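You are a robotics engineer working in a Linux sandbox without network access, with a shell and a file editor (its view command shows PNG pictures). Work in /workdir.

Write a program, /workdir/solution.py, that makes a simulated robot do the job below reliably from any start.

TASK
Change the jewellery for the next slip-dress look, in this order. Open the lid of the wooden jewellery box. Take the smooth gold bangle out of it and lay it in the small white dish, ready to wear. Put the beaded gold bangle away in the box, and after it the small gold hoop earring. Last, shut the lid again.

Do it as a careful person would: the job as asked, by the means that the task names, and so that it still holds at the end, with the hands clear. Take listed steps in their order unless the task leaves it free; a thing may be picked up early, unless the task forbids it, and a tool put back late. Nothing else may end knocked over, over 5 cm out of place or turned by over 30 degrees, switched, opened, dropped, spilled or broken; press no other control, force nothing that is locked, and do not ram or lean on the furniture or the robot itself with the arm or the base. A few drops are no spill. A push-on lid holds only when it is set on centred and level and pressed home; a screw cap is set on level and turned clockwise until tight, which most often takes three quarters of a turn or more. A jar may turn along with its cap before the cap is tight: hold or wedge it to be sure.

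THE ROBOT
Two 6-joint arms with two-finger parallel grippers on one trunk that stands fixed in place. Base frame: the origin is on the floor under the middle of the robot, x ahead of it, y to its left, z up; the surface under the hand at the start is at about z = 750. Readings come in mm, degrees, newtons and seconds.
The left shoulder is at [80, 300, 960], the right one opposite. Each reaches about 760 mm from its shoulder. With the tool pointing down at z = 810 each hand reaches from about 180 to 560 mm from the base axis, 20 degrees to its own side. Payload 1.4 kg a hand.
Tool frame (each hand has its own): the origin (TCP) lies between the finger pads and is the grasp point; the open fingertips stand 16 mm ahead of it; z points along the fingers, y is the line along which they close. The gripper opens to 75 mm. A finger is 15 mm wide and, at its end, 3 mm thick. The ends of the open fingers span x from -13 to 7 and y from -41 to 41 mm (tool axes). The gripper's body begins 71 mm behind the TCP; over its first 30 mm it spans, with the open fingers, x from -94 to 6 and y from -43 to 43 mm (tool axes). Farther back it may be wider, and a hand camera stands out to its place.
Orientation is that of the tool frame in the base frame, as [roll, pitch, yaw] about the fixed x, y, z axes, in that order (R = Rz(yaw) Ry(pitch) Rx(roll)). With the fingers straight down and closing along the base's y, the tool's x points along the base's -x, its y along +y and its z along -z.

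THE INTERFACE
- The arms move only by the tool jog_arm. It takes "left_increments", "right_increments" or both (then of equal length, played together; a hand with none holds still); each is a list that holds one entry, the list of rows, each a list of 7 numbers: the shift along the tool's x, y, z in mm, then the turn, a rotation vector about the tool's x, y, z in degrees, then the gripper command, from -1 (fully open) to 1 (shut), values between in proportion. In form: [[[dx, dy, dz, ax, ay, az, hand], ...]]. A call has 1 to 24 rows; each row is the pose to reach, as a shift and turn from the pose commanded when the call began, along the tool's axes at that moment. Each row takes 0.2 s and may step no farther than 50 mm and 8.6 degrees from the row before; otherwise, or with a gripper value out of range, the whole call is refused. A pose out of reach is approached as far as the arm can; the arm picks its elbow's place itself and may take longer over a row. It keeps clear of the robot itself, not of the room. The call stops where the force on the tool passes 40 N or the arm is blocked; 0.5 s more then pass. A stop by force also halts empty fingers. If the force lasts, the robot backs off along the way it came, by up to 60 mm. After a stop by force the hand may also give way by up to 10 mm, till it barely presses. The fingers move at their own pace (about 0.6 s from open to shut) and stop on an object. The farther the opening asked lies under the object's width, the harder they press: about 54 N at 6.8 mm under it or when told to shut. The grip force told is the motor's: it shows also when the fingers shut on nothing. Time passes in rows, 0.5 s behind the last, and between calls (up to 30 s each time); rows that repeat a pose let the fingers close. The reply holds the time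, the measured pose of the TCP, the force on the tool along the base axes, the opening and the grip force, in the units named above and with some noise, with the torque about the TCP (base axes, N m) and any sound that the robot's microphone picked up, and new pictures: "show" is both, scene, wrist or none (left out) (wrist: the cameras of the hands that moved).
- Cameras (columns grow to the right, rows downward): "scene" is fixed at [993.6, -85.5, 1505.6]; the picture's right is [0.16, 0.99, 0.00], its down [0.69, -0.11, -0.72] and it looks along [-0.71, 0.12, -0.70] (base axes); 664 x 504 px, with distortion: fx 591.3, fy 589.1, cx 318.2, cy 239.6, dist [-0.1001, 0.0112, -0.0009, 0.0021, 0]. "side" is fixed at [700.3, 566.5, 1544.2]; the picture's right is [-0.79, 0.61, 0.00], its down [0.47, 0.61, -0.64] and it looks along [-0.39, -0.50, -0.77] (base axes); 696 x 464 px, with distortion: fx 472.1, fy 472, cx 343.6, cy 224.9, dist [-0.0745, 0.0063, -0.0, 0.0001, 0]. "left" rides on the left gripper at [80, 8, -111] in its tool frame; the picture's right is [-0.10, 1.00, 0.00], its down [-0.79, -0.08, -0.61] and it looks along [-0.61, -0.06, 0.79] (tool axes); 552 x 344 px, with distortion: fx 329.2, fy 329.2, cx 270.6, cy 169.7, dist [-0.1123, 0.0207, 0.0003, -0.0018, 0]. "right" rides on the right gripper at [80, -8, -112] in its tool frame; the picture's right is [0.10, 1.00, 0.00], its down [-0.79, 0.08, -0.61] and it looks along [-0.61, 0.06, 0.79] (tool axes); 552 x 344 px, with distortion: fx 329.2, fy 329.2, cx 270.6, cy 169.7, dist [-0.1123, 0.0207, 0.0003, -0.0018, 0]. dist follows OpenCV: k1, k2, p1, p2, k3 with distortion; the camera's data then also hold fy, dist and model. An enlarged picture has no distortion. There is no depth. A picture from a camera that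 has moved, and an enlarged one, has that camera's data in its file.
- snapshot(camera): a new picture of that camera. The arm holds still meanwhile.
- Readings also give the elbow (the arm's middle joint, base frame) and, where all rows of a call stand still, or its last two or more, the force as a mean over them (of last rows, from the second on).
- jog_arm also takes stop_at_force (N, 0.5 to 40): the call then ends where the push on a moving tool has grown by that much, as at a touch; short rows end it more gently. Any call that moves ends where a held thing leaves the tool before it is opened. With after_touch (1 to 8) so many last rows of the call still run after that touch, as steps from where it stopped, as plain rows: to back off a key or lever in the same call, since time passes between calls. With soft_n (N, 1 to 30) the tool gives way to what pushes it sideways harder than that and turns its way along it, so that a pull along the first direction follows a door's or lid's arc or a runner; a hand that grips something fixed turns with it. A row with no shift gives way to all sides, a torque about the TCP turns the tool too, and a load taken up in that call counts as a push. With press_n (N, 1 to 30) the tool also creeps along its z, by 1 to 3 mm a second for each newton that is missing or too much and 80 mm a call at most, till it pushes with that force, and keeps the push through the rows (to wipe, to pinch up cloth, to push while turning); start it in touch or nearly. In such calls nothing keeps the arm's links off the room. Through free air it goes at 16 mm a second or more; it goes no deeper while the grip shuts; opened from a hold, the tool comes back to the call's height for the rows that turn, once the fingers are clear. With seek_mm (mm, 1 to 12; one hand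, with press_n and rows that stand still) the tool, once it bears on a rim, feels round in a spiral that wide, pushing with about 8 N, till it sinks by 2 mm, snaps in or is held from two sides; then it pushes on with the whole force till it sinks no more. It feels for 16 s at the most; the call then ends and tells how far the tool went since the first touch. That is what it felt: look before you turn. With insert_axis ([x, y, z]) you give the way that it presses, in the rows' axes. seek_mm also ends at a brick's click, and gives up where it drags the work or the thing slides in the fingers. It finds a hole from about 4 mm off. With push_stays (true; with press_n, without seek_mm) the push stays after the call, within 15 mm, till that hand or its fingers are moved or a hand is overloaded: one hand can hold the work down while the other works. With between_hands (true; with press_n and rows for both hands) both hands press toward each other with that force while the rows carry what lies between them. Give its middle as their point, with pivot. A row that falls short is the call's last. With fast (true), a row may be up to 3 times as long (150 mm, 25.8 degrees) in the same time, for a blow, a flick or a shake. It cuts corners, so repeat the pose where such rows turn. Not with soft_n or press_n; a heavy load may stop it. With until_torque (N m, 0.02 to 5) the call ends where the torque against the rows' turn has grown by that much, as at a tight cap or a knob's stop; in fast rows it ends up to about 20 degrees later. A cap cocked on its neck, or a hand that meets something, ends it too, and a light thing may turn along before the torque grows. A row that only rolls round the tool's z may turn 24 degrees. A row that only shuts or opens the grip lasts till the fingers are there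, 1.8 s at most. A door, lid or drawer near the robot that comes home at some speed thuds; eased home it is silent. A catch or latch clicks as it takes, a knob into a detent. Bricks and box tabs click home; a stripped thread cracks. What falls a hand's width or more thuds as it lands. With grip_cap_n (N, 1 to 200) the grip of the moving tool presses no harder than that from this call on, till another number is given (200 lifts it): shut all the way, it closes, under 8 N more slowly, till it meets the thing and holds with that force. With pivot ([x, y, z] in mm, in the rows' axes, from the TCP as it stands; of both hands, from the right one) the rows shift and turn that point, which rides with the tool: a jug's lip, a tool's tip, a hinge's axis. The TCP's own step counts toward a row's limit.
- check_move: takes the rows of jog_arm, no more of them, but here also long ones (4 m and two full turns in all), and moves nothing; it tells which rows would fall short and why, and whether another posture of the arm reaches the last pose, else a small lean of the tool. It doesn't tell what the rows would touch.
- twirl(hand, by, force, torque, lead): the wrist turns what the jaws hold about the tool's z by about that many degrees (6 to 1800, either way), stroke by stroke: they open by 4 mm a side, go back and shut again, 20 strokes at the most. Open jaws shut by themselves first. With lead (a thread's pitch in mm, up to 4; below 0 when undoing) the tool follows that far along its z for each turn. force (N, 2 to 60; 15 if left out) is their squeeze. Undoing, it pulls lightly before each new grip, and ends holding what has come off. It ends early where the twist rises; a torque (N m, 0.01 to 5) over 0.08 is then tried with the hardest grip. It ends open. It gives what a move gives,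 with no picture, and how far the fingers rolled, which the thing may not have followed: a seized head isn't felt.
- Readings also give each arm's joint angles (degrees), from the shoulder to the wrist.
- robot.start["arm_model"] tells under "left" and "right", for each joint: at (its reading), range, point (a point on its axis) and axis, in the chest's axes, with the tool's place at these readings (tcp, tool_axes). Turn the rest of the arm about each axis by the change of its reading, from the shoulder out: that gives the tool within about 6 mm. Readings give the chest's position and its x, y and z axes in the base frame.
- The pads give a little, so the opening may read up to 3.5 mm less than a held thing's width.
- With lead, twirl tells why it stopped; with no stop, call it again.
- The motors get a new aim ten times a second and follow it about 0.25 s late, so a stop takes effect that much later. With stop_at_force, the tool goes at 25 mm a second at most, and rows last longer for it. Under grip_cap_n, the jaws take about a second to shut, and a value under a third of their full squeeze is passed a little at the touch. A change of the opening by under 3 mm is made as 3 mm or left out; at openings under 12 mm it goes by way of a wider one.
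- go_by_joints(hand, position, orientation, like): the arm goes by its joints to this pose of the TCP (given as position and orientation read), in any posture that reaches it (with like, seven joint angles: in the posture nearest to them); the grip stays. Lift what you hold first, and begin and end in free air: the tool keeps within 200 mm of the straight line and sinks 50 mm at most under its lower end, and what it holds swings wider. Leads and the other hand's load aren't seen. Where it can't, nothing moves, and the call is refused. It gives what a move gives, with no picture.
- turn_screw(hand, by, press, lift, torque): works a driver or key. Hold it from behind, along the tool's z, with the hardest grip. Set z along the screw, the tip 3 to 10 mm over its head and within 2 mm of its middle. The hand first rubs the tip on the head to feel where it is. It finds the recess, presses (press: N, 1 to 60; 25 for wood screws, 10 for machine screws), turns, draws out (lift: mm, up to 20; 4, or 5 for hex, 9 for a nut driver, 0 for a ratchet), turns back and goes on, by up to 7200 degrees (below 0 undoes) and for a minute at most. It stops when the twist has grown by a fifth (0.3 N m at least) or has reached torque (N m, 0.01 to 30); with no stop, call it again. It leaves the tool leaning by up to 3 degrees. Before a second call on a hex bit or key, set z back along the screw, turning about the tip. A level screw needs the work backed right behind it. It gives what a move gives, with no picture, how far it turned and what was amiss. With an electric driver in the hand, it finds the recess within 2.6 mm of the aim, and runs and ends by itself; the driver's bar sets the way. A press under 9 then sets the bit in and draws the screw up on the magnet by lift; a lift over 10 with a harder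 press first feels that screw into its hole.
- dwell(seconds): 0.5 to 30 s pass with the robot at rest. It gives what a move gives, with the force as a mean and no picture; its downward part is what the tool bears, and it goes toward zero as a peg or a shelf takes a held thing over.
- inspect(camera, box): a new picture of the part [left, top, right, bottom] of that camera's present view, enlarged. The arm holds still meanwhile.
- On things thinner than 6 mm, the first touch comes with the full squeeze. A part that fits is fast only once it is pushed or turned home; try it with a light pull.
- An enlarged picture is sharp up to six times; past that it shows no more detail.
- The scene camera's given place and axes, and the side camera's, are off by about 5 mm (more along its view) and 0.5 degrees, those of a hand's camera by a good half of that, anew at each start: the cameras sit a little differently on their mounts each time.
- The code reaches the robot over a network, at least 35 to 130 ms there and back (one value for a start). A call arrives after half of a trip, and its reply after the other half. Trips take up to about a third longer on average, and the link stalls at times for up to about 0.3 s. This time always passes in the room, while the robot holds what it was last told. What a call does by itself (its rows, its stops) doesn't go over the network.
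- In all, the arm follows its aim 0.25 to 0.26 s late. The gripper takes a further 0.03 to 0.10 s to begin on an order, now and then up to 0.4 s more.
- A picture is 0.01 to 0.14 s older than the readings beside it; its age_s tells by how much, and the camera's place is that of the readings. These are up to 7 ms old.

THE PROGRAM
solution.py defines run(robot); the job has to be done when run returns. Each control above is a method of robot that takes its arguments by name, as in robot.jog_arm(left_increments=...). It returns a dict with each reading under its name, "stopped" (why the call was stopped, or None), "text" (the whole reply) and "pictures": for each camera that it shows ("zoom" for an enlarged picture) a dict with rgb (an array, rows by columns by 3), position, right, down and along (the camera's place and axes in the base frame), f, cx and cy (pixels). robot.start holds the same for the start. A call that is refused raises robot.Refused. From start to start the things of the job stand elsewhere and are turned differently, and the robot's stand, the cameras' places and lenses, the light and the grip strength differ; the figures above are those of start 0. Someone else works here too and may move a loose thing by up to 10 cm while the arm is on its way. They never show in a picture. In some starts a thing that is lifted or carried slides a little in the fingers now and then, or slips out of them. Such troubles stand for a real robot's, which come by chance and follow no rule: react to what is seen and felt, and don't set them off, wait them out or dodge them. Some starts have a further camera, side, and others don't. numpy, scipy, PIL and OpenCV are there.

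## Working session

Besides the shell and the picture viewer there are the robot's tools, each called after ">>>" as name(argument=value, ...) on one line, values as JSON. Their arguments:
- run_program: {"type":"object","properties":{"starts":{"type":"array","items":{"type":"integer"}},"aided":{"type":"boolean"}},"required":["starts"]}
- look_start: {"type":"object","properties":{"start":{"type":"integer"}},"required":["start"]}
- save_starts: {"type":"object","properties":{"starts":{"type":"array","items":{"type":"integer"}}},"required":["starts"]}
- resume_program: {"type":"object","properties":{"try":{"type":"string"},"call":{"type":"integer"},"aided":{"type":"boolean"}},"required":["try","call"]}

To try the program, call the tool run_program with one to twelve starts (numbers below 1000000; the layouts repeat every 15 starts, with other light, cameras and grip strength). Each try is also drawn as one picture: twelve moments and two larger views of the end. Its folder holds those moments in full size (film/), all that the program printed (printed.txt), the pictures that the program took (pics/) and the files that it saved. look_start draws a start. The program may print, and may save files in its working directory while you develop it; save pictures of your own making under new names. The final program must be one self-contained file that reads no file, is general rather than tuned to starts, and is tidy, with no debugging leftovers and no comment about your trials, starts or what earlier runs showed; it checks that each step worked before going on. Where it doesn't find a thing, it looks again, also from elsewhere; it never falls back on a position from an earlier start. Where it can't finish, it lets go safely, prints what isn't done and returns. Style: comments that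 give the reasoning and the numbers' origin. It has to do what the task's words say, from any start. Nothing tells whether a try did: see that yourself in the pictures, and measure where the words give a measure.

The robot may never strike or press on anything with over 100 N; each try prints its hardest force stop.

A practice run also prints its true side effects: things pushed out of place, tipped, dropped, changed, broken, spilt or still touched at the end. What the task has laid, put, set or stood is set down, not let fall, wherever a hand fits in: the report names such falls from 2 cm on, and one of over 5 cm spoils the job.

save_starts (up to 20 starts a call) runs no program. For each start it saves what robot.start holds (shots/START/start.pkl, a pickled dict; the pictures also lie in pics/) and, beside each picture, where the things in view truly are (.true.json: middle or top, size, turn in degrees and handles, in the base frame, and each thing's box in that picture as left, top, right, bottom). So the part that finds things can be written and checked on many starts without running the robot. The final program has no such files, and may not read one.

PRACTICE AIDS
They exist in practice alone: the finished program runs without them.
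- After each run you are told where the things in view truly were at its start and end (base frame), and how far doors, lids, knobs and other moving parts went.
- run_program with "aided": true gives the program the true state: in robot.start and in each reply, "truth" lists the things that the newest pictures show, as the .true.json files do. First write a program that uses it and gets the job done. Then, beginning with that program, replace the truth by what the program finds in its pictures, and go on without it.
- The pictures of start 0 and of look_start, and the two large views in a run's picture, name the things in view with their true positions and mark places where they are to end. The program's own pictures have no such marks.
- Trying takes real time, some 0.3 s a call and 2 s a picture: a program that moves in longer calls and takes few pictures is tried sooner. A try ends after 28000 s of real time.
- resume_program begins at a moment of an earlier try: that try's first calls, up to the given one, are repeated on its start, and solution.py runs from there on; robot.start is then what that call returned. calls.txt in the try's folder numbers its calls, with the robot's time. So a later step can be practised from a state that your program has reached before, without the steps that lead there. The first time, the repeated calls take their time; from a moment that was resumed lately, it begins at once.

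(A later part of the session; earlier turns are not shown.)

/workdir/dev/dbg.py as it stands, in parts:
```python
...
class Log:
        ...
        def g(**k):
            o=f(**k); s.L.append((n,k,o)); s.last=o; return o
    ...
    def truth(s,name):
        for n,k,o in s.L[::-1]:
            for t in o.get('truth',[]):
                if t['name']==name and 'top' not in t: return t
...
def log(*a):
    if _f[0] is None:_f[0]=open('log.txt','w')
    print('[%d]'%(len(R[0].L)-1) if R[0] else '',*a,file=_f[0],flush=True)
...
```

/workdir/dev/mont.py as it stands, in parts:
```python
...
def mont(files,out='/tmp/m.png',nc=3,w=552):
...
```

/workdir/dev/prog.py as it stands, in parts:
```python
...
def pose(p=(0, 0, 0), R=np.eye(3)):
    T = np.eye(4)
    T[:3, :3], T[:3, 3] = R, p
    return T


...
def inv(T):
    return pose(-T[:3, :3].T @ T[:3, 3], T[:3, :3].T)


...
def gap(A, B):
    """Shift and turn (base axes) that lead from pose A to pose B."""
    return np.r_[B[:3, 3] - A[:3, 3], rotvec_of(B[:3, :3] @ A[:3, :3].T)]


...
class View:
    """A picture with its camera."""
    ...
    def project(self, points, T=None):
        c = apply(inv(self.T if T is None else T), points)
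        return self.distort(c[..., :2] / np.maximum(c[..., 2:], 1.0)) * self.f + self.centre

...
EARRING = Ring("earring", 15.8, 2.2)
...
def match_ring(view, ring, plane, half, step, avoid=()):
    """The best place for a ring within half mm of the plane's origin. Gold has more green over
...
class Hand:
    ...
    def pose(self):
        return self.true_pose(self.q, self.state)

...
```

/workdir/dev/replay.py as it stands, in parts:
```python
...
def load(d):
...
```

```bash
cd /workdir && cut -c1-260 runs/027_start38/printed.txt | grep -v "^cal" | tail -90; cat dev/dbg.py
```

```text
Trying again: the left arm was stopped: the ring has slipped out
Trying again: the left arm was stopped: the ring has slipped out
Trying again: the earring isn't where it was
Trying again: the right arm was stopped: the ring has slipped out
Trying again: the right arm was stopped: the ring has slipped out
import numpy as np,pickle,cv2
np.set_printoptions(precision=1,suppress=True,linewidth=250,legacy='1.25')
R=[None]
NAMES={'smooth bangle':'plain bangle','earring':'hoop earring','dish':'trinket dish'}
class Log:
    def __init__(s,robot): s.r=robot; s.start=robot.start; s.Refused=robot.Refused; s.L=[('start',{},robot.start)]; s.last=robot.start; R[0]=s
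    def __getattr__(s,n):
        f=getattr(s.r,n)
        def g(**k):
            o=f(**k); s.L.append((n,k,o)); s.last=o; return o
        return g
    def save(s): pickle.dump(s.L,open('log.pkl','wb'))
    def truth(s,name):
        for n,k,o in s.L[::-1]:
            for t in o.get('truth',[]):
                if t['name']==name and 'top' not in t: return t
def TRUTH(x):
    if isinstance(x,str): return R[0].truth(NAMES.get(x,x)) or {'now':None}
    t=R[0].truth(NAMES.get(x.name,x.name));return t and (t['centre'],t['yaw'],t['tilt'])
def HELD(hand,ring):
    t=TRUTH(ring)
    if not t: return None
    T=hand.pose;return (np.array(t[0])-T[:3,3])@T[:3,:3],t[1],t[2]
_f=[None]
def log(*a):
    if _f[0] is None:_f[0]=open('log.txt','w')
    print('[%d]'%(len(R[0].L)-1) if R[0] else '',*a,file=_f[0],flush=True)
def draw(view,name=None):
    im=cv2.resize(view.rgb[...,::-1],None,fx=2,fy=2,interpolation=cv2.INTER_CUBIC)
    c,_=cv2.findContours(cv2.resize(view.hidden,None,fx=2,fy=2),cv2.RETR_LIST,cv2.CHAIN_APPROX_NONE);cv2.drawContours(im,c,-1,(0,0,255),1)
    if hasattr(view,'fit'):
        for v,a in zip(view.fit[4],view.fit[5]): cv2.circle(im,tuple((v*2+1).astype(int)),2,(0,160,0) if a else (255,0,255),-1)
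    if name: cv2.imwrite(name+'.png',im)
    return im
```

```bash
cd /workdir && cut -c1-240 runs/027_start38/log.txt | grep -v "^\[[0-9]*\] cal" | tail -75
```

```text
[104] STOP the ring has slipped out 0.3 [445.5  -9.7 876.5]
[104] SETBACK the left arm was stopped: the ring has slipped out
[107]    match beaded bangle [485.2 331.2 755. ] 0.06 0.31 340.0 [0. 0.] 0.2
[109]    match beaded bangle [429.4  26.2 755. ] 0.24 0.39 350.0 [0. 0.] 3.6
[109]    match beaded bangle [397.4 149.2 755. ] 0.71 1.00 180.0 [0. 0.] 1.6
[109]    match beaded bangle [429.4  26.4 755. ] 0.24 0.39 350.0 [0. 0.] 3.6
[111]    match beaded bangle [420.2 150.4 761. ] 0.66 1.00 190.0 [0. 0.] 1.6
[111]    match beaded bangle [484. 150. 755.] 0.09 0.81 240.0 [0. 0.] 2.4
[112]    match beaded bangle [496.4  13.  761. ] 0.42 0.64 270.0 [0. 0.] 9.6
[112]    match beaded bangle [535.6 -28.  761. ] 0.38 0.31 200.0 [0. 0.] 1.1
[112]    match beaded bangle [404.4 153.8 761. ] 0.65 1.00 180.0 [0. 0.] 2.7
[112]    match beaded bangle [496.4  13.  761. ] 0.42 0.64 270.0 [0. 0.] 9.6
[114]    box True [500.4  -9.8   1.  103.3] [ 0.2 -1.4 -0.1 -0.1] (0.9702970297029703, 101, 7) 102.6
[114]    match beaded bangle [515.8  13.6 761. ] 0.73 0.92 10.0 [0. 0.] 21.6
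[114] off -7.247404972582217
[114] plan left beaded bangle [('17.4', -92, 10, 0, 1), ('16.0', -47, 15, 0, 1), ('14.6', -32, 20, 0, 1), ('12.0', -32, 25, 0, 1), ('13.0', -17, 30, 0, 1), ('14.6', -2, 35, 0, 1)]
[117]   hover [-1.2  0.6  0. ] 0.79 0.92
[121]   down [-0.3  0.2 -0.7] [ 1.3 -1.3  0.6 -0.1 -0.1 -0.1] ([499.0, 15.0, 761.0], -113.0, 180)
[122]   width 13.6 [ 1.5 -1.7  0.8 -0.5  0.   0.5] ([499.0, 9.0, 762.0], -118.0, 179)
[123]   lifted 13.3 ([501.0, 10.0, 817.0], -120.0, 179)
[125]   in hand 0.62 [ 0.1  0.  -8.4]
[125]    box True [501.4  -8.9   0.9 103.4] [ 1.   0.9 -0.1  0.1] (1.0, 116, 23) 103.6
[132]   placed [ 0.8 -0.4  0.4 -0.1 -0.3  0. ] 13.3 ([479.0, 14.0, 762.0], -91.0, 179)
[134]   released ([479.0, 14.0, 761.0], -91.0, 180)
[137]    box True [502.3  -8.6   1.  103.7] [0.8 0.3 0.1 0.3] (0.979381443298969, 97, 6) 103.7
[137]    match beaded bangle [498.1  13.5 761. ] 0.73 0.86 170.0 [0. 0.] 20.2
[137] off -19.168646418330297
[140]    match earring [ 603.4 -174.8  752.2] 0.63 1.00 20.0 [-12.   0.] False
[140] off 108.71779744832963
[140] plan right earring [('20.3', 43, 20, 0, -1), ('25.7', -32, 20, 0, 1), ('17.2', 73, 25, 0, -1), ('26.8', -32, 25, 0, 1), ('18.4', 73, 30, 0, -1), ('32.3', -17, 30, 0, 1), ('21.5', 73, 35, 0, -1), ('33.9', -62, 0, 9, 1), ('28.8', -47, 5
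[143]   hover [-13.5  -7.8  -2.9] 0.06 1.00
[143] SETBACK the earring isn't where it was
[146]    match earring [ 583.4 -180.8  752.2] 0.63 1.00 20.0 [0. 0.] False
[146] off 114.4679855130857
[146] plan right earring [('19.0', 88, 10, 0, -1), ('11.5', -32, 10, 0, 1), ('15.1', 13, 15, 0, -1), ('15.9', 13, 15, 0, 1), ('14.7', 13, 20, 0, -1), ('17.5', 13, 20, 0, 1)]
[149]   hover [-3.6  0.   0. ] 0.72 0.83
[154]   down [-2.  -0.3 -1.1] [ 2.1  2.1  0.9  0.3 -0.6 -0.1] ([589.0, -186.0, 752.0], 22.0, 0)
[155]   width 5.9 [ 0.5 -0.   0.7 -0.2 -0.5 -0.3] ([587.0, -186.0, 752.0], 27.0, 0)
[156]   lifted 5.9 ([589.0, -184.0, 794.0], 27.0, 1)
[156]    way 0 21.0 15
[157] SLIP stopped in row 15 (right hand): the held thing left the tool; the commanded pose is now the measured one 0.0 [ 511.1 -111.1  868.3] ([552.0, -137.0, 752.0], -44.0, 0)
[157] STOP the ring has slipped out 0.0 [ 511.1 -111.1  868.3]
[157] SETBACK the right arm was stopped: the ring has slipped out
[160]    match earring [ 545.4 -134.8  752.2] 0.72 1.00 320.0 [0. 0.] False
[162]    match earring [ 545.4 -130.8  752.2] 0.68 1.00 320.0 [0. 0.] False
[162] off 63.99811481751067
[162] plan right earring [('12.0', -41, 0, 0, 1), ('13.0', -26, 5, 0, 1), ('13.7', -26, 10, 0, 1), ('20.4', -26, 15, 0, 1), ('21.9', -26, 20, 0, 1), ('22.7', -26, 25, 0, 1), ('25.8', 79, 30, 0, -1), ('21.8', 64, 35, 0, -1), ('23.9', -41, 0,
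[165]   hover [ 0.  -2.4  0. ] 0.61 0.69
[168]   down [-1.2 -1.5  2.1] [-0.9 -0.8 -2.4  0.   0.3  0. ] ([552.0, -137.0, 752.0], -44.0, 0)
[169]   width 5.2 [ 0.6 -0.8 -2.4  0.3 -0.   0.3] ([550.0, -137.0, 752.0], -44.0, 1)
[169] INJECT {'drop': 'e', 'n': 3, 'at': 0.3}
[170] SLIP None 0.0 [ 534.8 -144.2  777.2] ([550.0, -138.0, 752.0], -44.0, 0)
[170] STOP the ring has slipped out 0.0 [ 534.8 -144.2  777.2]
[170] SETBACK the right arm was stopped: the ring has slipped out
[173]    way 0 26.0 7.1022992110792345
[175]    match earring [ 541.4 -132.2  752.2] 0.69 1.00 320.0 [0. 0.] False
[175] off 65.3481368865485
[175] plan right earring [('14.8', -41, 0, 0, 1), ('15.3', -26, 5, 0, 1), ('16.0', -26, 10, 0, 1), ('22.7', -26, 15, 0, 1), ('24.1', -26, 20, 0, 1), ('25.7', -26, 25, 0, 1), ('21.7', 64, 30, 0, -1), ('21.2', 64, 35, 0, -1), ('23.3', -41, 0,
[178]   hover [-0.6 -3.   0. ] 0.64 0.64
[181]   down [-2.1 -1.9  2.6] [ 0.  -0.4 -2.9  0.   0.1  0.1] ([550.0, -138.0, 752.0], -44.0, 0)
[182]   width 4.9 [ 0.1 -0.5 -3.1  0.2 -0.1  0. ] ([545.0, -139.0, 752.0], -36.0, 0)
[183]   lifted 4.9 ([543.0, -140.0, 784.0], -36.0, 1)
[183]    way 26.0 21.0 15
[186]   in hand 0.45 [-4.2 -1.3 -4.8]
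[186]    box True [475.9  -3.5   0.7 104.2] [-1.6 -1.1 -0.   0.5] (0.9645390070921985, 141, 55) 103.7
[192]   placed [ 3.3  2.7  1.4  0.8 -1.   0.1] 4.9 ([480.0, -53.0, 759.0], 97.0, 1)
[194]   released ([477.0, -54.0, 758.0], 96.0, 0)
[197]    box True [476.2  -3.4   0.6 104.2] [ 0.2  0.1 -0.1  0. ] (0.9425287356321839, 87, 0) 105.0
[197]    match earring [471.1 -48.2 758.2] 0.61 1.00 90.0 [0. 0.] False
[197] off -20.430951979715005
[199]    box True [476.1  -2.2   0.7 106.4] [-0.1  1.2  0.1  2.2] (0.92, 126, 25) 105.0
[202]    box True [474.8  -3.7   0.5 104.9] [-1.3 -1.4 -0.1 -1.5] (0.890625, 64, 64) 105.0
[205] tab 29.7 [ 3.5  0.2  3.2 -0.  -0.8  0.1]
[207] swung 29.7 [1.5]
[212]    box True [473.7  -4.4   0.5  -0.1] [-1.1 -0.7 -0.1 -1.7] (0.8840579710144928, 140, 69) -0.0
```

```bash
cd /workdir && cat dev/replay.py dev/off.py dev/mont.py; sed -n 138,147p runs/027_start38/calls.txt | cut -c1-200; ls runs/027_start38/pics | tail -32 | tr '\n' ' '
```

```text
import sys,pickle; sys.path.insert(0,'/workdir/dev')
from prog import *
class Fake:
    def __init__(s,start): s.start=start
    def snapshot(s,camera): return s.o
def load(d):
    L=pickle.load(open(d+'/log.pkl','rb'));r=Fake(L[0][2]);H={s:Hand(r,s) for s in('left','right')};V={'left':[],'right':[]};T={}
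    for i,(n,k,o) in enumerate(L):
        for t in o.get('truth',[]):
            if 'top' not in t: T[t['name']]=t
        if 'left_position' in o:
            for h in H.values(): h.note(o)
        if n=='snapshot' and k['camera'] in H:
            r.o=o;v=H[k['camera']].look();v.truth=dict(T);v.call=i;V[k['camera']].append(v)
    return H,V,L
import sys,pickle; sys.path.insert(0,'/workdir/dev')
import prog
from prog import *
prog.log=lambda *a:None
np.set_printoptions(precision=1,suppress=True,linewidth=250,legacy='1.25')
class Fake:
    def __init__(s): s.start=pickle.load(open('/workdir/shots/0/start.pkl','rb'))
def job_at(x,y,yaw=0,lid=105):
    j=Job(Fake())
    for h in j.hands: h.state[:4]=x,y,yaw,lid
    return j
import sys,cv2,numpy as np,os
def mont(files,out='/tmp/m.png',nc=3,w=552):
    ims=[]
    for f in files:
        im=cv2.imread(f) if isinstance(f,str) else f
        if im.shape[1]!=w: im=cv2.resize(im,(w,int(im.shape[0]*w/im.shape[1])),interpolation=cv2.INTER_AREA if im.shape[1]>w else cv2.INTER_CUBIC)
        if isinstance(f,str): cv2.putText(im,os.path.basename(f)[:-4],(5,15),0,.5,(0,255,0),1)
        ims.append(im)
    rows=[]
    for k in range(0,len(ims),nc):
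        r=ims[k:k+nc];H=max(i.shape[0] for i in r)
        r=[np.pad(i,((0,H-i.shape[0]),(0,0),(0,0))) for i in r]+[np.zeros((H,w,3),np.uint8)]*(nc-len(r))
        rows.append(np.hstack(r))
    cv2.imwrite(out,np.vstack(rows))
if __name__=='__main__':
    a=sys.argv[1:];nc=3;w=552
    if a[0].isdigit(): nc=int(a.pop(0))
    if a[0].isdigit(): w=int(a.pop(0))
    mont(a,nc=nc,w=w)
138 239.9 s jog_arm
139 240.0 s snapshot
140 244.4 s jog_arm
141 247.6 s jog_arm
142 247.7 s snapshot
143 254.6 s jog_arm
144 257.6 s jog_arm
145 257.8 s snapshot
146 259.4 s jog_arm
147 263.0 s jog_arm
154_left.json 154_left.png 167_left.json 167_left.png 171_right.json 171_right.png 175_right.json 175_right.png 178_right.json 178_right.png 181_right.json 181_right.png 194_right.json 194_right.png 196_right.json 196_right.png 199_right.json 199_right.png 212_right.json 212_right.png 215_right.json 215_right.png 224_right.json 224_right.png 236_right.json 236_right.png 238_right.json 238_right.png 241_right.json 241_right.png 252_right.json 252_right.png 
```

```bash
cd /workdir && cat > /tmp/r1.py <<'E'
import sys; sys.path.insert(0,'/workdir/dev')
from replay import *
import mont
H,V,L=load('/workdir/runs/027_start38')
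vs=[v for v in V['right'] if v.call in (140,143,146,149)]
print([v.call for v in V['right']])
mont.mont([v.rgb[...,::-1].copy() for v in vs],nc=2,w=700)
for v in vs: print(v.call, v.T[:3,3].round(), v.T[:3,2].round(2), v.truth.get('hoop earring'))
E
python /tmp/r1.py; grep -n "earring" runs/027_start38/log.txt | head -5 | cut -c1-200
```

```text
[16, 18, 20, 22, 24, 26, 30, 38, 48, 140, 143, 146, 149, 160, 162, 165, 175, 178, 186, 197, 199, 202, 212]
140 [ 454. -231.  961.] [ 0.7  0.2 -0.7] {'name': 'hoop earring', 'centre': [589.0, -186.0, 752.0], 'size': [35.0, 38.0, 6.0], 'yaw': 22.0, 'tilt': 0, 'foot_top_z': [749.0, 755.0]}
143 [ 554. -308.  859.] [ 0.2  0.9 -0.5] {'name': 'hoop earring', 'centre': [589.0, -186.0, 752.0], 'size': [35.0, 38.0, 6.0], 'yaw': 22.0, 'tilt': 0, 'foot_top_z': [749.0, 755.0]}
146 [ 427. -239. 1025.] [ 0.7  0.2 -0.7] {'name': 'hoop earring', 'centre': [589.0, -186.0, 752.0], 'size': [35.0, 38.0, 6.0], 'yaw': 22.0, 'tilt': 0, 'foot_top_z': [749.0, 755.0]}
149 [ 461. -141.  887.] [ 0.7 -0.3 -0.7] {'name': 'hoop earring', 'centre': [589.0, -186.0, 752.0], 'size': [35.0, 38.0, 6.0], 'yaw': 22.0, 'tilt': 0, 'foot_top_z': [749.0, 755.0]}
4:[28]    match earring [ 586.6 -190.   752.2] 0.63 1.00 20.0 [0. 0.] False
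5:[28]    match earring [354.    0.6 752.2] 0.18 1.00 120.0 [0. 0.] False
6:[28]    match earring [354.    0.6 752.2] 0.18 1.00 120.0 [0. 0.] False
7:[30]    match earring [ 588.  -180.   752.2] 0.67 1.00 20.0 [0. 0.] False
8:[30] plan right earring [('15.1', 13, 15, 0, -1), ('16.0', 13, 15, 0, 1), ('14.7', 13, 20, 0, -1), ('17.5', 13, 20, 0, 1), ('13.1', 13, 25, 0, -1), ('17.0', 13, 25, 0, 1)]
```

View /tmp/m.png

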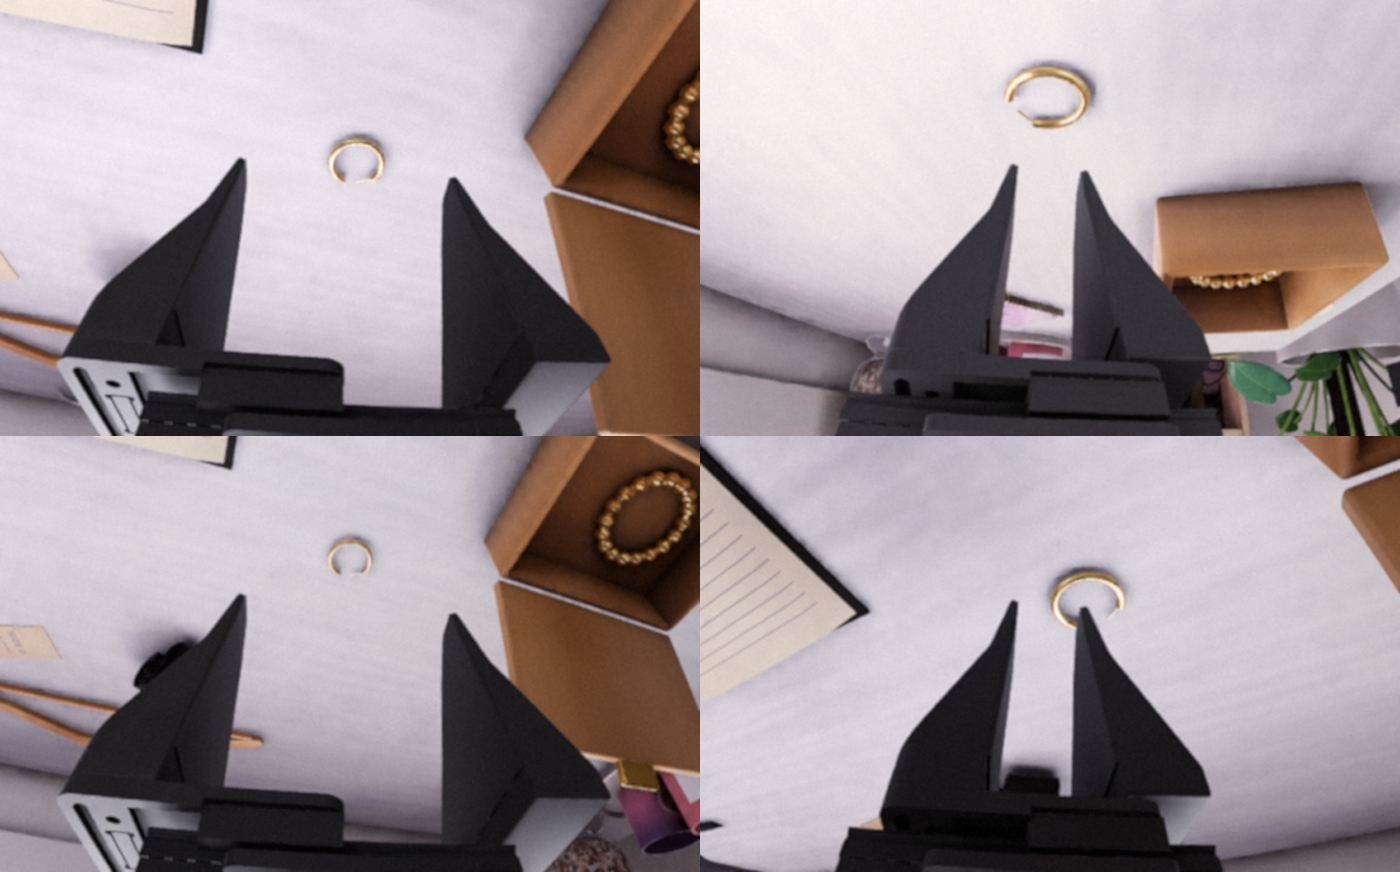

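```bash
cd /workdir && cat > /tmp/r2.py <<'E'
import sys; sys.path.insert(0,'/workdir/dev')
from replay import *
np.set_printoptions(precision=1,suppress=True,linewidth=250,legacy='1.25')
H,V,L=load('/workdir/runs/027_start38')
for i in (29,30,139,140,142,143,145,146,148,149,159,160):
    n,k,o=L[i]
    print(i,n,o.get('time'),o.get('right_position'),o.get('right_orientation'),o.get('right_joint angles'),o.get('stopped'),len(k.get('right_increments',[[]])[0]), o['pictures'].get('right',{}).get('age_s'))
h=H['right']
for v in V['right']:
    t=v.truth.get('hoop earring')
    if v.call in (30,140,143,146,149,160,162):
        c=np.array(t['centre']);f=match_ring(v,EARRING,pose(c),60,1.5);f=match_ring(v,EARRING,pose(f.at),6,.6)
        print(v.call,v.q,f.at-c,'%.2f'%f.score, v.T[:3,3])
E
python /tmp/r2.py
```

```text
29 jog_arm 44.5 [542.4, -210.9, 870.4] [-179.7, 8.3, -167.5] [10.7, 59.7, 0.0, 39.2, 72.8, 90.1, -1.8] None 12 None
30 snapshot None None None None None 0 0.091
139 jog_arm 247.6 [549.6, -202.3, 877.2] [-179.3, 9.5, -166.9] [11.6, 62.2, 0.0, 32.9, 75.4, 90.5, -1.5] None 13 None
140 snapshot None None None None None 0 0.089
142 jog_arm 257.6 [590.7, -189.7, 811.5] [-176.4, 25.8, -104.6] [9.0, 60.9, 0.0, 51.2, 53.4, 68.1, -62.7] None 12 None
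143 snapshot None None None None None 0 0.103
145 jog_arm 263.0 [518.6, -209.4, 939.2] [-179.4, 8.8, -166.0] [11.5, 52.7, 0.0, 36.5, 82.0, 90.2, -2.5] None 12 None
146 snapshot None None None None None 0 0.085
148 jog_arm 269.4 [557.2, -184.4, 809.6] [179.0, 11.7, 148.4] [12.1, 61.9, 0.0, 48.7, 60.2, 97.3, 43.0] None 9 None
149 snapshot None None None None None 0 0.095
159 jog_arm 289.8 [539.0, -198.6, 872.7] [-179.3, 8.9, -165.7] [12.3, 58.3, 0.0, 41.4, 71.5, 90.4, -2.0] None 8 None
160 snapshot None None None None None 0 0.079
30 [10.7 59.8 38.9 72.9 90.1 -1.8] [-6.9  2.4  0. ] 0.61 [ 448.8 -238.6  956.3]
140 [11.6 62.3 32.7 75.8 90.5 -1.5] [11.4  7.5  0. ] 0.70 [ 453.5 -231.1  960.8]
143 [  9.   61.1  50.9  53.5  68.1 -62.7] [ -8.1 -12.9   0. ] 0.29 [ 554.  -308.3  859. ]
146 [11.5 52.8 36.4 82.  90.3 -2.4] [-5.1  2.1  0. ] 0.57 [ 427.4 -238.7 1025.3]
149 [12.1 61.9 48.7 60.1 97.4 43.1] [-16.2   6.6   0. ] 0.40 [ 460.8 -140.7  887.4]
160 [12.3 58.4 41.2 71.5 90.5 -1.9] [-9. -6.  0.] 0.51 [ 445.3 -228.8  957.4]
162 [18.1 49.8 57.4 64.5 90.4 -1.4] [-11.1   2.1   0. ] 0.59 [ 411.9 -197.   958.6]
```

```bash
cd /workdir && cat > /tmp/r3.py <<'E'
import sys; sys.path.insert(0,'/workdir/dev')
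from replay import *
import mont
np.set_printoptions(precision=1,suppress=True,linewidth=250,legacy='1.25')
H,V,L=load('/workdir/runs/027_start38')
ims=[]
for v in V['right']:
    t=v.truth.get('hoop earring')
    if v.call in (30,140,146,160):
        c=np.array(t['centre']);print(v.call,c,v.project(c),v.truth['jewellery box']['centre'])
        im=v.rgb[...,::-1].copy();cv2.circle(im,tuple(v.project(c).astype(int)),3,(0,0,255),-1);ims.append(im)
mont.mont(ims,nc=2,w=700)
for i in (29,139):
    print(np.array(L[i][1]['right_increments'][0]).round(1))
    print(L[i][2]['text'][:900])
E
python /tmp/r3.py
```

```text
30 [ 589. -186.  752.] [282.8 129.2] [480.0, -10.0, 775.0]
140 [ 589. -186.  752.] [276.  114.2] [483.0, -9.0, 775.0]
146 [ 589. -186.  752.] [271.5 100.7] [483.0, -9.0, 775.0]
160 [ 552. -137.  752.] [345.3 106.5] [483.0, -9.0, 775.0]
[[ -19.7    9.     6.    -0.2   -1.    -0.7   -1. ]
 [ -37.2   17.    11.6   -0.5   -1.5   -1.6   -1. ]
 [ -54.7   25.    17.2   -0.7   -2.    -2.6   -1. ]
 [ -71.8   32.8   22.7   -0.9   -2.4   -3.6   -1. ]
 [ -87.7   40.6   28.    -1.    -2.5   -4.5   -1. ]
 [-105.3   48.3   33.5   -1.2   -3.    -5.6   -1. ]
 [-122.9   55.8   39.    -1.3   -3.5   -6.7   -1. ]
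 [-140.6   63.4   44.5   -1.4   -4.    -7.8   -1. ]
 [-158.4   71.    50.    -1.5   -4.5   -8.7   -1. ]
 [-176.2   78.7   55.4   -1.6   -5.    -9.7   -1. ]
 [-194.2   86.4   60.8   -1.7   -5.5  -10.6   -1. ]
 [-194.2   86.4   60.8   -1.7   -5.5  -10.6   -1. ]]
time: 44.5
left_position: [317.3, 295.3, 929.0]
left_orientation: [-178.4, -5.4, 178.6]
left_contact_force: [-4.1, 0.1, -1.1]
left_wrist_torque: [-0.04, -0.04, 0.08]
left_opening: 74.9
left_finger_force: 0.1
left_joint angles: [0.3, 12.6, 0.0, 103.5, 69.4, 88.5, -1.1]
left_elbow: [136.9, 300.0, 1218.1]
right_position: [542.4, -210.9, 870.4]
right_orientation: [-179.7, 8.3, -167.5]
right_contact_force: [-9.3, -2.5, -2.7]
right_wrist_torque: [-0.03, -0.04, 0.0]
right_opening: 74.9
right_finger_force: 0.0
right_joint angles: [10.7, 59.7, 0.0, 39.2, 72.8, 90.1, -1.8]
right_elbow: [303.9, -253.9, 1093.0]
right joints allow a turn about the tool's z of: [120.0, -120.0]
chest position: [0.0, -0.0, 959.9]
chest axes: [[1.0, 0.0, 0.0], [0.0, 1.0, 0.0], [0.0, 0.0, 1.0]]
[[ -20.2    9.1    6.4   -0.2   -0.4   -1.1   -1. ]
 [ -36.3   17.5   11.3   -0.4   -0.9   -2.1   -1. ]
 [ -52.4   25.8   16.2   -0.5   -1.4   -3.1   -1. ]
 [ -67.8   34.1   21.    -0.7   -1.7   -4.1   -1. ]
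 [ -82.4   42.2   25.7   -0.8   -1.8   -5.1   -1. ]
 [ -98.5   50.3   30.5   -0.9   -2.3   -6.1   -1. ]
 [-114.7   58.4   35.4   -1.    -2.8   -7.3   -1. ]
 [-130.9   66.4   40.2   -1.1   -3.2   -8.5   -1. ]
 [-147.1   74.5   45.    -1.2   -3.7   -9.5   -1. ]
 [-163.3   82.7   49.8   -1.3   -4.1  -10.4   -1. ]
 [-179.7   90.9   54.6   -1.4   -4.6  -11.4   -1. ]
 [-196.2   99.1   59.3   -1.5   -5.   -12.4   -1. ]
 [-196.2   99.1   59.3   -1.5   -5.   -12.4   -1. ]]
time: 247.6
left_position: [314.2, 297.7, 925.9]
left_orientation: [-178.5, -5.6, 178.6]
left_contact_force: [4.3, 1.2, -0.3]
left_wrist_torque: [0.0, -0.01, 0.04]
left_opening: 74.9
left_finger_force: 0.1
left_joint angles: [-0.1, 12.3, 0.0, 104.6, 68.8, 88.7, -1.5]
left_elbow: [136.1, 300.1, 1218.0]
right_position: [549.6, -202.3, 877.2]
right_orientation: [-179.3, 9.5, -166.9]
right_contact_force: [-13.0, -2.9, -2.5]
right_wrist_torque: [0.03, -0.05, -0.02]
right_opening: 74.5
right_finger_force: 0.0
right_joint angles: [11.6, 62.2, 0.0, 32.9, 75.4, 90.5, -1.5]
right_elbow: [307.9, -248.8, 1083.0]
right joints allow a turn about the tool's z of: [120.0, -120.0]
chest position: [0.0, -0.0, 959.9]
chest axes: [[1.0, 0.0, 0.0], [0.0, 1.0, 0.0], [0.0, 0.0, 1.0]]
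```

View /tmp/m.png

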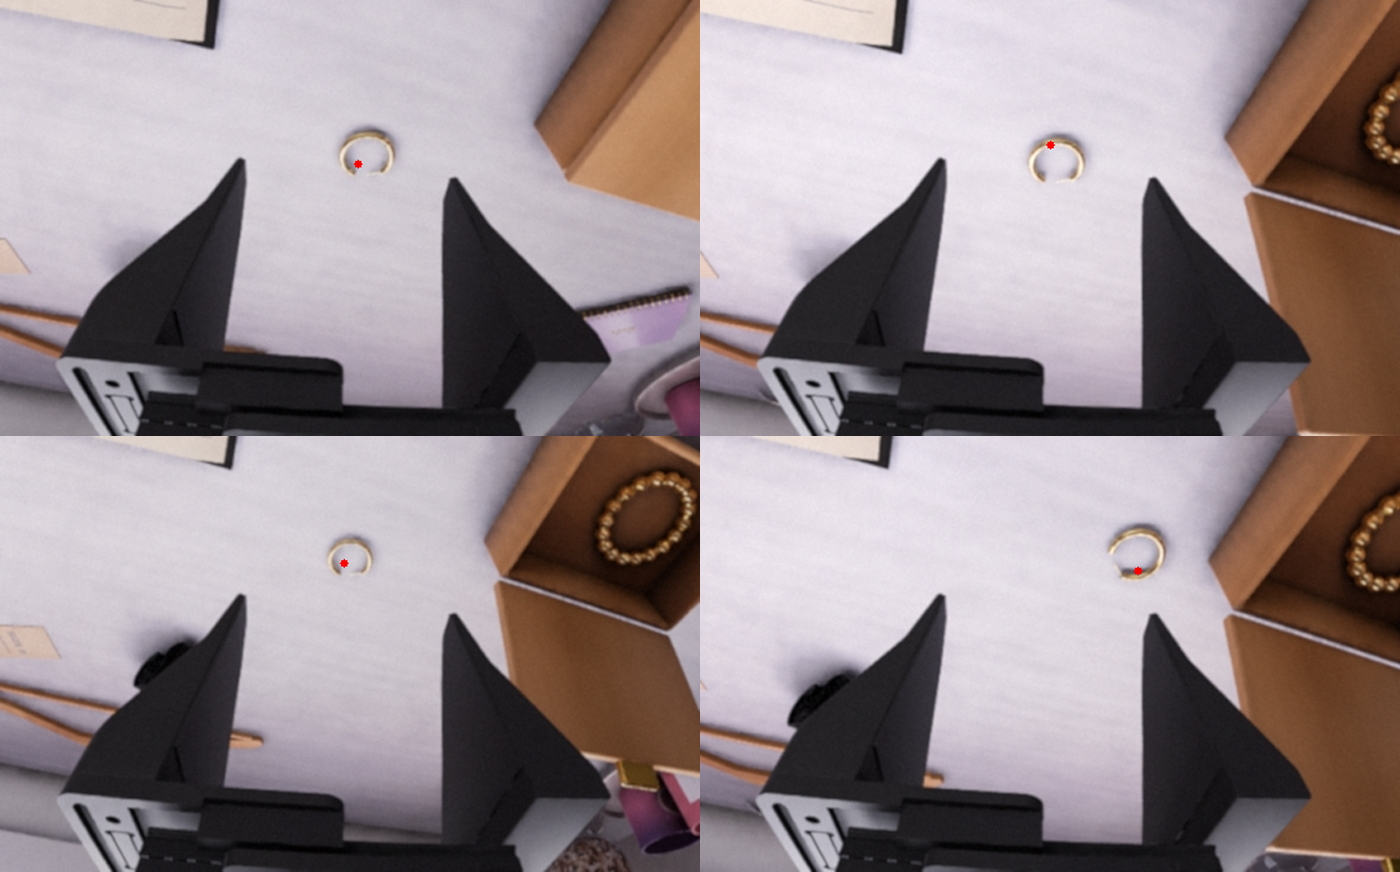

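```bash
cd /workdir && cat > /tmp/r4.py <<'E'
import sys,re,glob,pickle,os; sys.path.insert(0,'/workdir/dev')
import numpy as np
np.set_printoptions(precision=1,suppress=True,linewidth=250,legacy='1.25')
out=[]
for d in sorted(glob.glob('/workdir/runs/0[12][0-9]_*')):
    if not (os.path.exists(d+'/log.txt') and os.path.exists(d+'/log.pkl')): continue
    txt=open(d+'/log.txt').read()
    ms=re.findall(r'\[(\d+)\]\s+hover \[([^\]]*)\] (\S+) (\S+)',txt)
    if not ms: continue
    L=pickle.load(open(d+'/log.pkl','rb'))
    for i,v,s,seen in ms:
        i=int(i);v=np.array(v.split(),float);side=L[i][1]['camera']
        j=max(k for k in range(i) if L[k][0]=='snapshot' and L[k][1]['camera']==side)
        def q(j):
            k=max(k for k in range(j) if side+'_joint angles' in L[k][2]);o=L[k][2];return np.array(o[side+'_joint angles']),np.array(o[side+'_contact_force'])
        out.append((q(j)[0][3],np.linalg.norm(v[:2]),os.path.basename(d),i,side,v,s,q(i)[0][3],q(j)[1]))
out.sort(key=lambda r:r[0])
for r in out[:30]: print('%.1f %.1f'%r[:2],*r[2:])
a=np.array([r[:2] for r in out])
for lo,hi in ((0,35),(35,45),(45,60),(60,80),(80,180)):
    m=(a[:,0]>=lo)&(a[:,0]<hi);print(lo,hi,m.sum(),np.percentile(a[m,1],[50,90,100]) if m.any() else '')
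print([ (r[2],r[3],round(r[1],1),round(r[0])) for r in sorted(out,key=lambda r:-r[1])[:12]])
E
python /tmp/r4.py
```

```text
25.1 3.1 015_start9 48 left [0.6 3.  0. ] 0.78 67.1 [-6.2  5.9 -2.8]
25.4 1.3 022_start307 40 right [ 1.2 -0.6  0. ] 0.76 62.1 [2.3 1.6 3.1]
26.2 4.2 016_start9 48 left [-3.  3.  0.] 0.80 52.3 [-7.   6.5 -2.1]
26.5 1.9 020_start307 40 right [ 0.6 -1.8  0. ] 0.76 62.1 [-5.4 -1.2  1.2]
27.2 3.8 016_start7 47 left [-2.4  3.   0. ] 0.81 47.7 [-8.4  8.9 -2.6]
27.3 1.2 025_start30 68 left [-1.2  0.   0. ] 0.80 62.5 [-5.6  5.9 -1.6]
28.0 2.7 022_start24 56 left [-1.2  2.4  0. ] 0.84 48.6 [-6.5  6.7 -2.1]
28.1 2.5 015_start10 47 left [2.4 0.6 0. ] 0.76 57.4 [-4.8  5.  -1.4]
28.4 3.1 026_start30 56 left [-0.6  3.   0. ] 0.80 51.9 [-6.3  6.4 -1.8]
28.5 8.5 027_start34 56 left [-5.4  6.6  0. ] 0.78 62.9 [-8.   6.  -3.2]
29.0 1.9 019_start7 81 left [-0.6  1.8  0. ] 0.81 64.7 [-6.4  5.4 -1.6]
29.4 3.6 025_start30 56 left [-0.6  3.6  0. ] 0.80 50.6 [-9.5  8.9 -2.9]
29.7 2.2 015_start7 47 left [-1.8  1.2  0. ] 0.81 49.2 [ 7.3 -5.2  2.1]
31.5 1.2 022_start20 56 left [-1.2  0.   0. ] 0.80 56.1 [-6.4  5.2 -0.3]
31.6 4.8 016_start7 125 right [ 2.4 -4.2  0. ] 0.80 86.4 [-2.7 -1.7  0. ]
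31.9 1.3 016_start4 47 left [ 0.6 -1.2  0. ] 0.79 61.9 [-10.9   9.   -2.8]
32.3 1.9 014_start7 47 left [-1.8  0.6  0. ] 0.71 49.1 [-4.8  5.3 -1.9]
32.4 5.7 016_start7 139 right [ 1.8 -5.4  0. ] 0.80 81.1 [-6.2 -1.4 -0.3]
32.9 15.6 027_start38 143 right [-13.5  -7.8  -2.9] 0.06 51.2 [-13.   -2.9  -2.5]
32.9 4.0 027_start39 56 left [-1.8  3.6  0. ] 0.82 55.6 [-6.4  4.5 -2.3]
33.2 2.4 019_start555555 57 left [0.  2.4 0. ] 0.76 49.6 [-5.8  5.1 -2.3]
34.0 1.9 024_start79 64 left [-0.6  1.8  0. ] 0.82 58.3 [-5.7  6.  -3.1]
34.2 2.2 019_start7 40 right [-1.8 -1.2  0. ] 0.77 59.3 [-8.7 -2.5 -0.3]
34.3 5.4 016_start7 97 right [ 2.4 -4.8  0. ] 0.80 83.8 [ 0.3  0.  -0.1]
35.3 3.2 028_start39 56 left [-1.2  3.   0. ] 0.81 55.7 [-5.9  6.1 -1.7]
35.6 7.6 027_start35 76 left [ 2.3 -7.2  0.5] 0.77 91.4 [ 5.6 -1.6 -0.2]
35.9 4.0 019_start40417 83 left [-3.6  1.8  0. ] 0.83 55.1 [-5.   5.4 -1.7]
35.9 3.2 021_start40417 80 left [-3.   1.2  0. ] 0.83 58.0 [0.4 0.2 0.1]
36.1 6.1 016_start7 111 right [ 1.2 -6.   0. ] 0.77 82.9 [-4.9 -1.7 -0.6]
36.1 3.0 019_start24 57 left [-1.8  2.4  0. ] 0.83 48.5 [ 1.6 -1.5  1. ]
0 35 24 [ 2.6  5.6 15.6]
35 45 38 [2.5 3.7 7.6]
45 60 82 [2.5 3.8 6.5]
60 80 54 [ 3.7  6.3 14. ]
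80 180 37 [3.5 5.2 6.6]
[('027_start38', 143, 15.6, 33), ('015_start9', 87, 14.0, 76), ('015_start9', 105, 13.2, 77), ('015_start9', 111, 12.6, 76), ('015_start9', 81, 12.6, 76), ('026_start30', 77, 10.1, 66), ('027_start34', 56, 8.5, 28), ('027_start35', 76, 7.6, 36), ('015_start3', 71, 6.6, 82), ('014_start2', 78, 6.6, 99), ('016_start7', 152, 6.5, 55), ('016_start7', 166, 6.3, 59)]
```

```bash
cd /workdir && cat > /tmp/r5.py <<'E'
import sys,re,glob,pickle,os; sys.path.insert(0,'/workdir/dev')
from prog import *
np.set_printoptions(precision=2,suppress=True,linewidth=250,legacy='1.25')
out=[]
for d in sorted(glob.glob('/workdir/runs/02[0-9]_*')):
    if not os.path.exists(d+'/log.pkl'): continue
    L=pickle.load(open(d+'/log.pkl','rb'));s=L[0][2]
    def rd(o,side): return pose(o[side+'_position'],Rotation.from_euler('xyz',o[side+'_orientation'],degrees=True).as_matrix())
    M={side:inv(rd(s,side))@View(s['pictures'][side]).T for side in('left','right')}
    for i,(n,k,o) in enumerate(L):
        if n=='snapshot' and k['camera'] in M and L[i-1][0]=='jog_arm':
            side=k['camera'];g=gap(rd(L[i-1][2],side),View(o['pictures'][side]).T@inv(M[side]))
            out.append((np.linalg.norm(g[:3]),np.linalg.norm(g[3:]),os.path.basename(d),i,g,L[i-1][2][side+'_joint angles'][3],np.linalg.norm(L[i-1][2][side+'_contact_force'])))
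a=np.array([r[:2] for r in out]);print(len(a),np.percentile(a,[50,90,99,100],axis=0))
for r in sorted(out,key=lambda r:-r[0])[:10]: print(r[2:])
print()
for r in sorted(out,key=lambda r:-r[1])[:10]: print(r[2:])
print([r[2:] for r in out if r[2]=='027_start38' and r[3]==140])
E
python /tmp/r5.py
```

```text
858 [[0.48 0.08]
 [0.85 0.13]
 [1.48 0.22]
 [2.22 0.36]]
('021_start40417', 7, array([ 2.04, -0.29,  0.82, -0.17, -0.31, -0.07]), 29.5, 11.483466375620212)
('027_start34', 67, array([ 1.4 ,  0.52,  1.11, -0.03, -0.11, -0.  ]), 58.8, 8.48645980371085)
('022_start307', 30, array([-0.98,  0.33, -1.45, -0.08,  0.19, -0.02]), 25.4, 4.178516483155236)
('020_start40417', 5, array([ 1.53,  0.88, -0.21,  0.04,  0.06,  0.03]), 41.9, 9.817331613019904)
('020_start40417', 7, array([ 1.71,  0.04,  0.27, -0.08, -0.25, -0.01]), 28.7, 12.218428704215613)
('024_start95', 7, array([ 0.32, -1.63, -0.07, -0.07, -0.04,  0.04]), 44.3, 8.577878525602937)
('022_start28', 99, array([ 1.11, -0.53,  1.04, -0.09, -0.25, -0.08]), 41.4, 11.33225485064645)
('021_start40417', 5, array([ 1.48,  0.26, -0.03,  0.03, -0.06, -0.04]), 41.4, 8.424369412602939)
('025_start30', 113, array([ 0.07,  0.71, -1.32,  0.18,  0.12,  0.06]), 26.7, 11.22051692213866)
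('025_start30', 5, array([ 1.24,  0.31, -0.73,  0.15, -0.05,  0.08]), 47.9, 3.8742741255621036)

('021_start40417', 7, array([ 2.04, -0.29,  0.82, -0.17, -0.31, -0.07]), 29.5, 11.483466375620212)
('027_start38', 140, array([-1.1 , -0.39, -0.66, -0.13,  0.32, -0.06]), 32.9, 13.552121605121465)
('022_start307', 152, array([ 1.14,  0.73,  0.03,  0.09, -0.11, -0.25]), 47.8, 5.831809324729333)
('022_start28', 99, array([ 1.11, -0.53,  1.04, -0.09, -0.25, -0.08]), 41.4, 11.33225485064645)
('020_start40417', 7, array([ 1.71,  0.04,  0.27, -0.08, -0.25, -0.01]), 28.7, 12.218428704215613)
('028_start39', 91, array([-0.07, -1.33,  0.39,  0.02, -0.22,  0.05]), 45.7, 6.7889616289974715)
('028_start39', 136, array([-0.71, -0.53, -0.3 , -0.22, -0.04,  0.02]), 71.1, 2.694438717061496)
('027_start35', 38, array([ 0.57,  0.42,  0.41,  0.06, -0.18, -0.12]), 119.3, 3.0740852297878796)
('025_start30', 113, array([ 0.07,  0.71, -1.32,  0.18,  0.12,  0.06]), 26.7, 11.22051692213866)
('022_start24', 20, array([-0.04, -0.15,  0.45,  0.15,  0.1 ,  0.13]), 64.7, 5.442425929675111)
[('027_start38', 140, array([-1.1 , -0.39, -0.66, -0.13,  0.32, -0.06]), 32.9, 13.552121605121465)]
```

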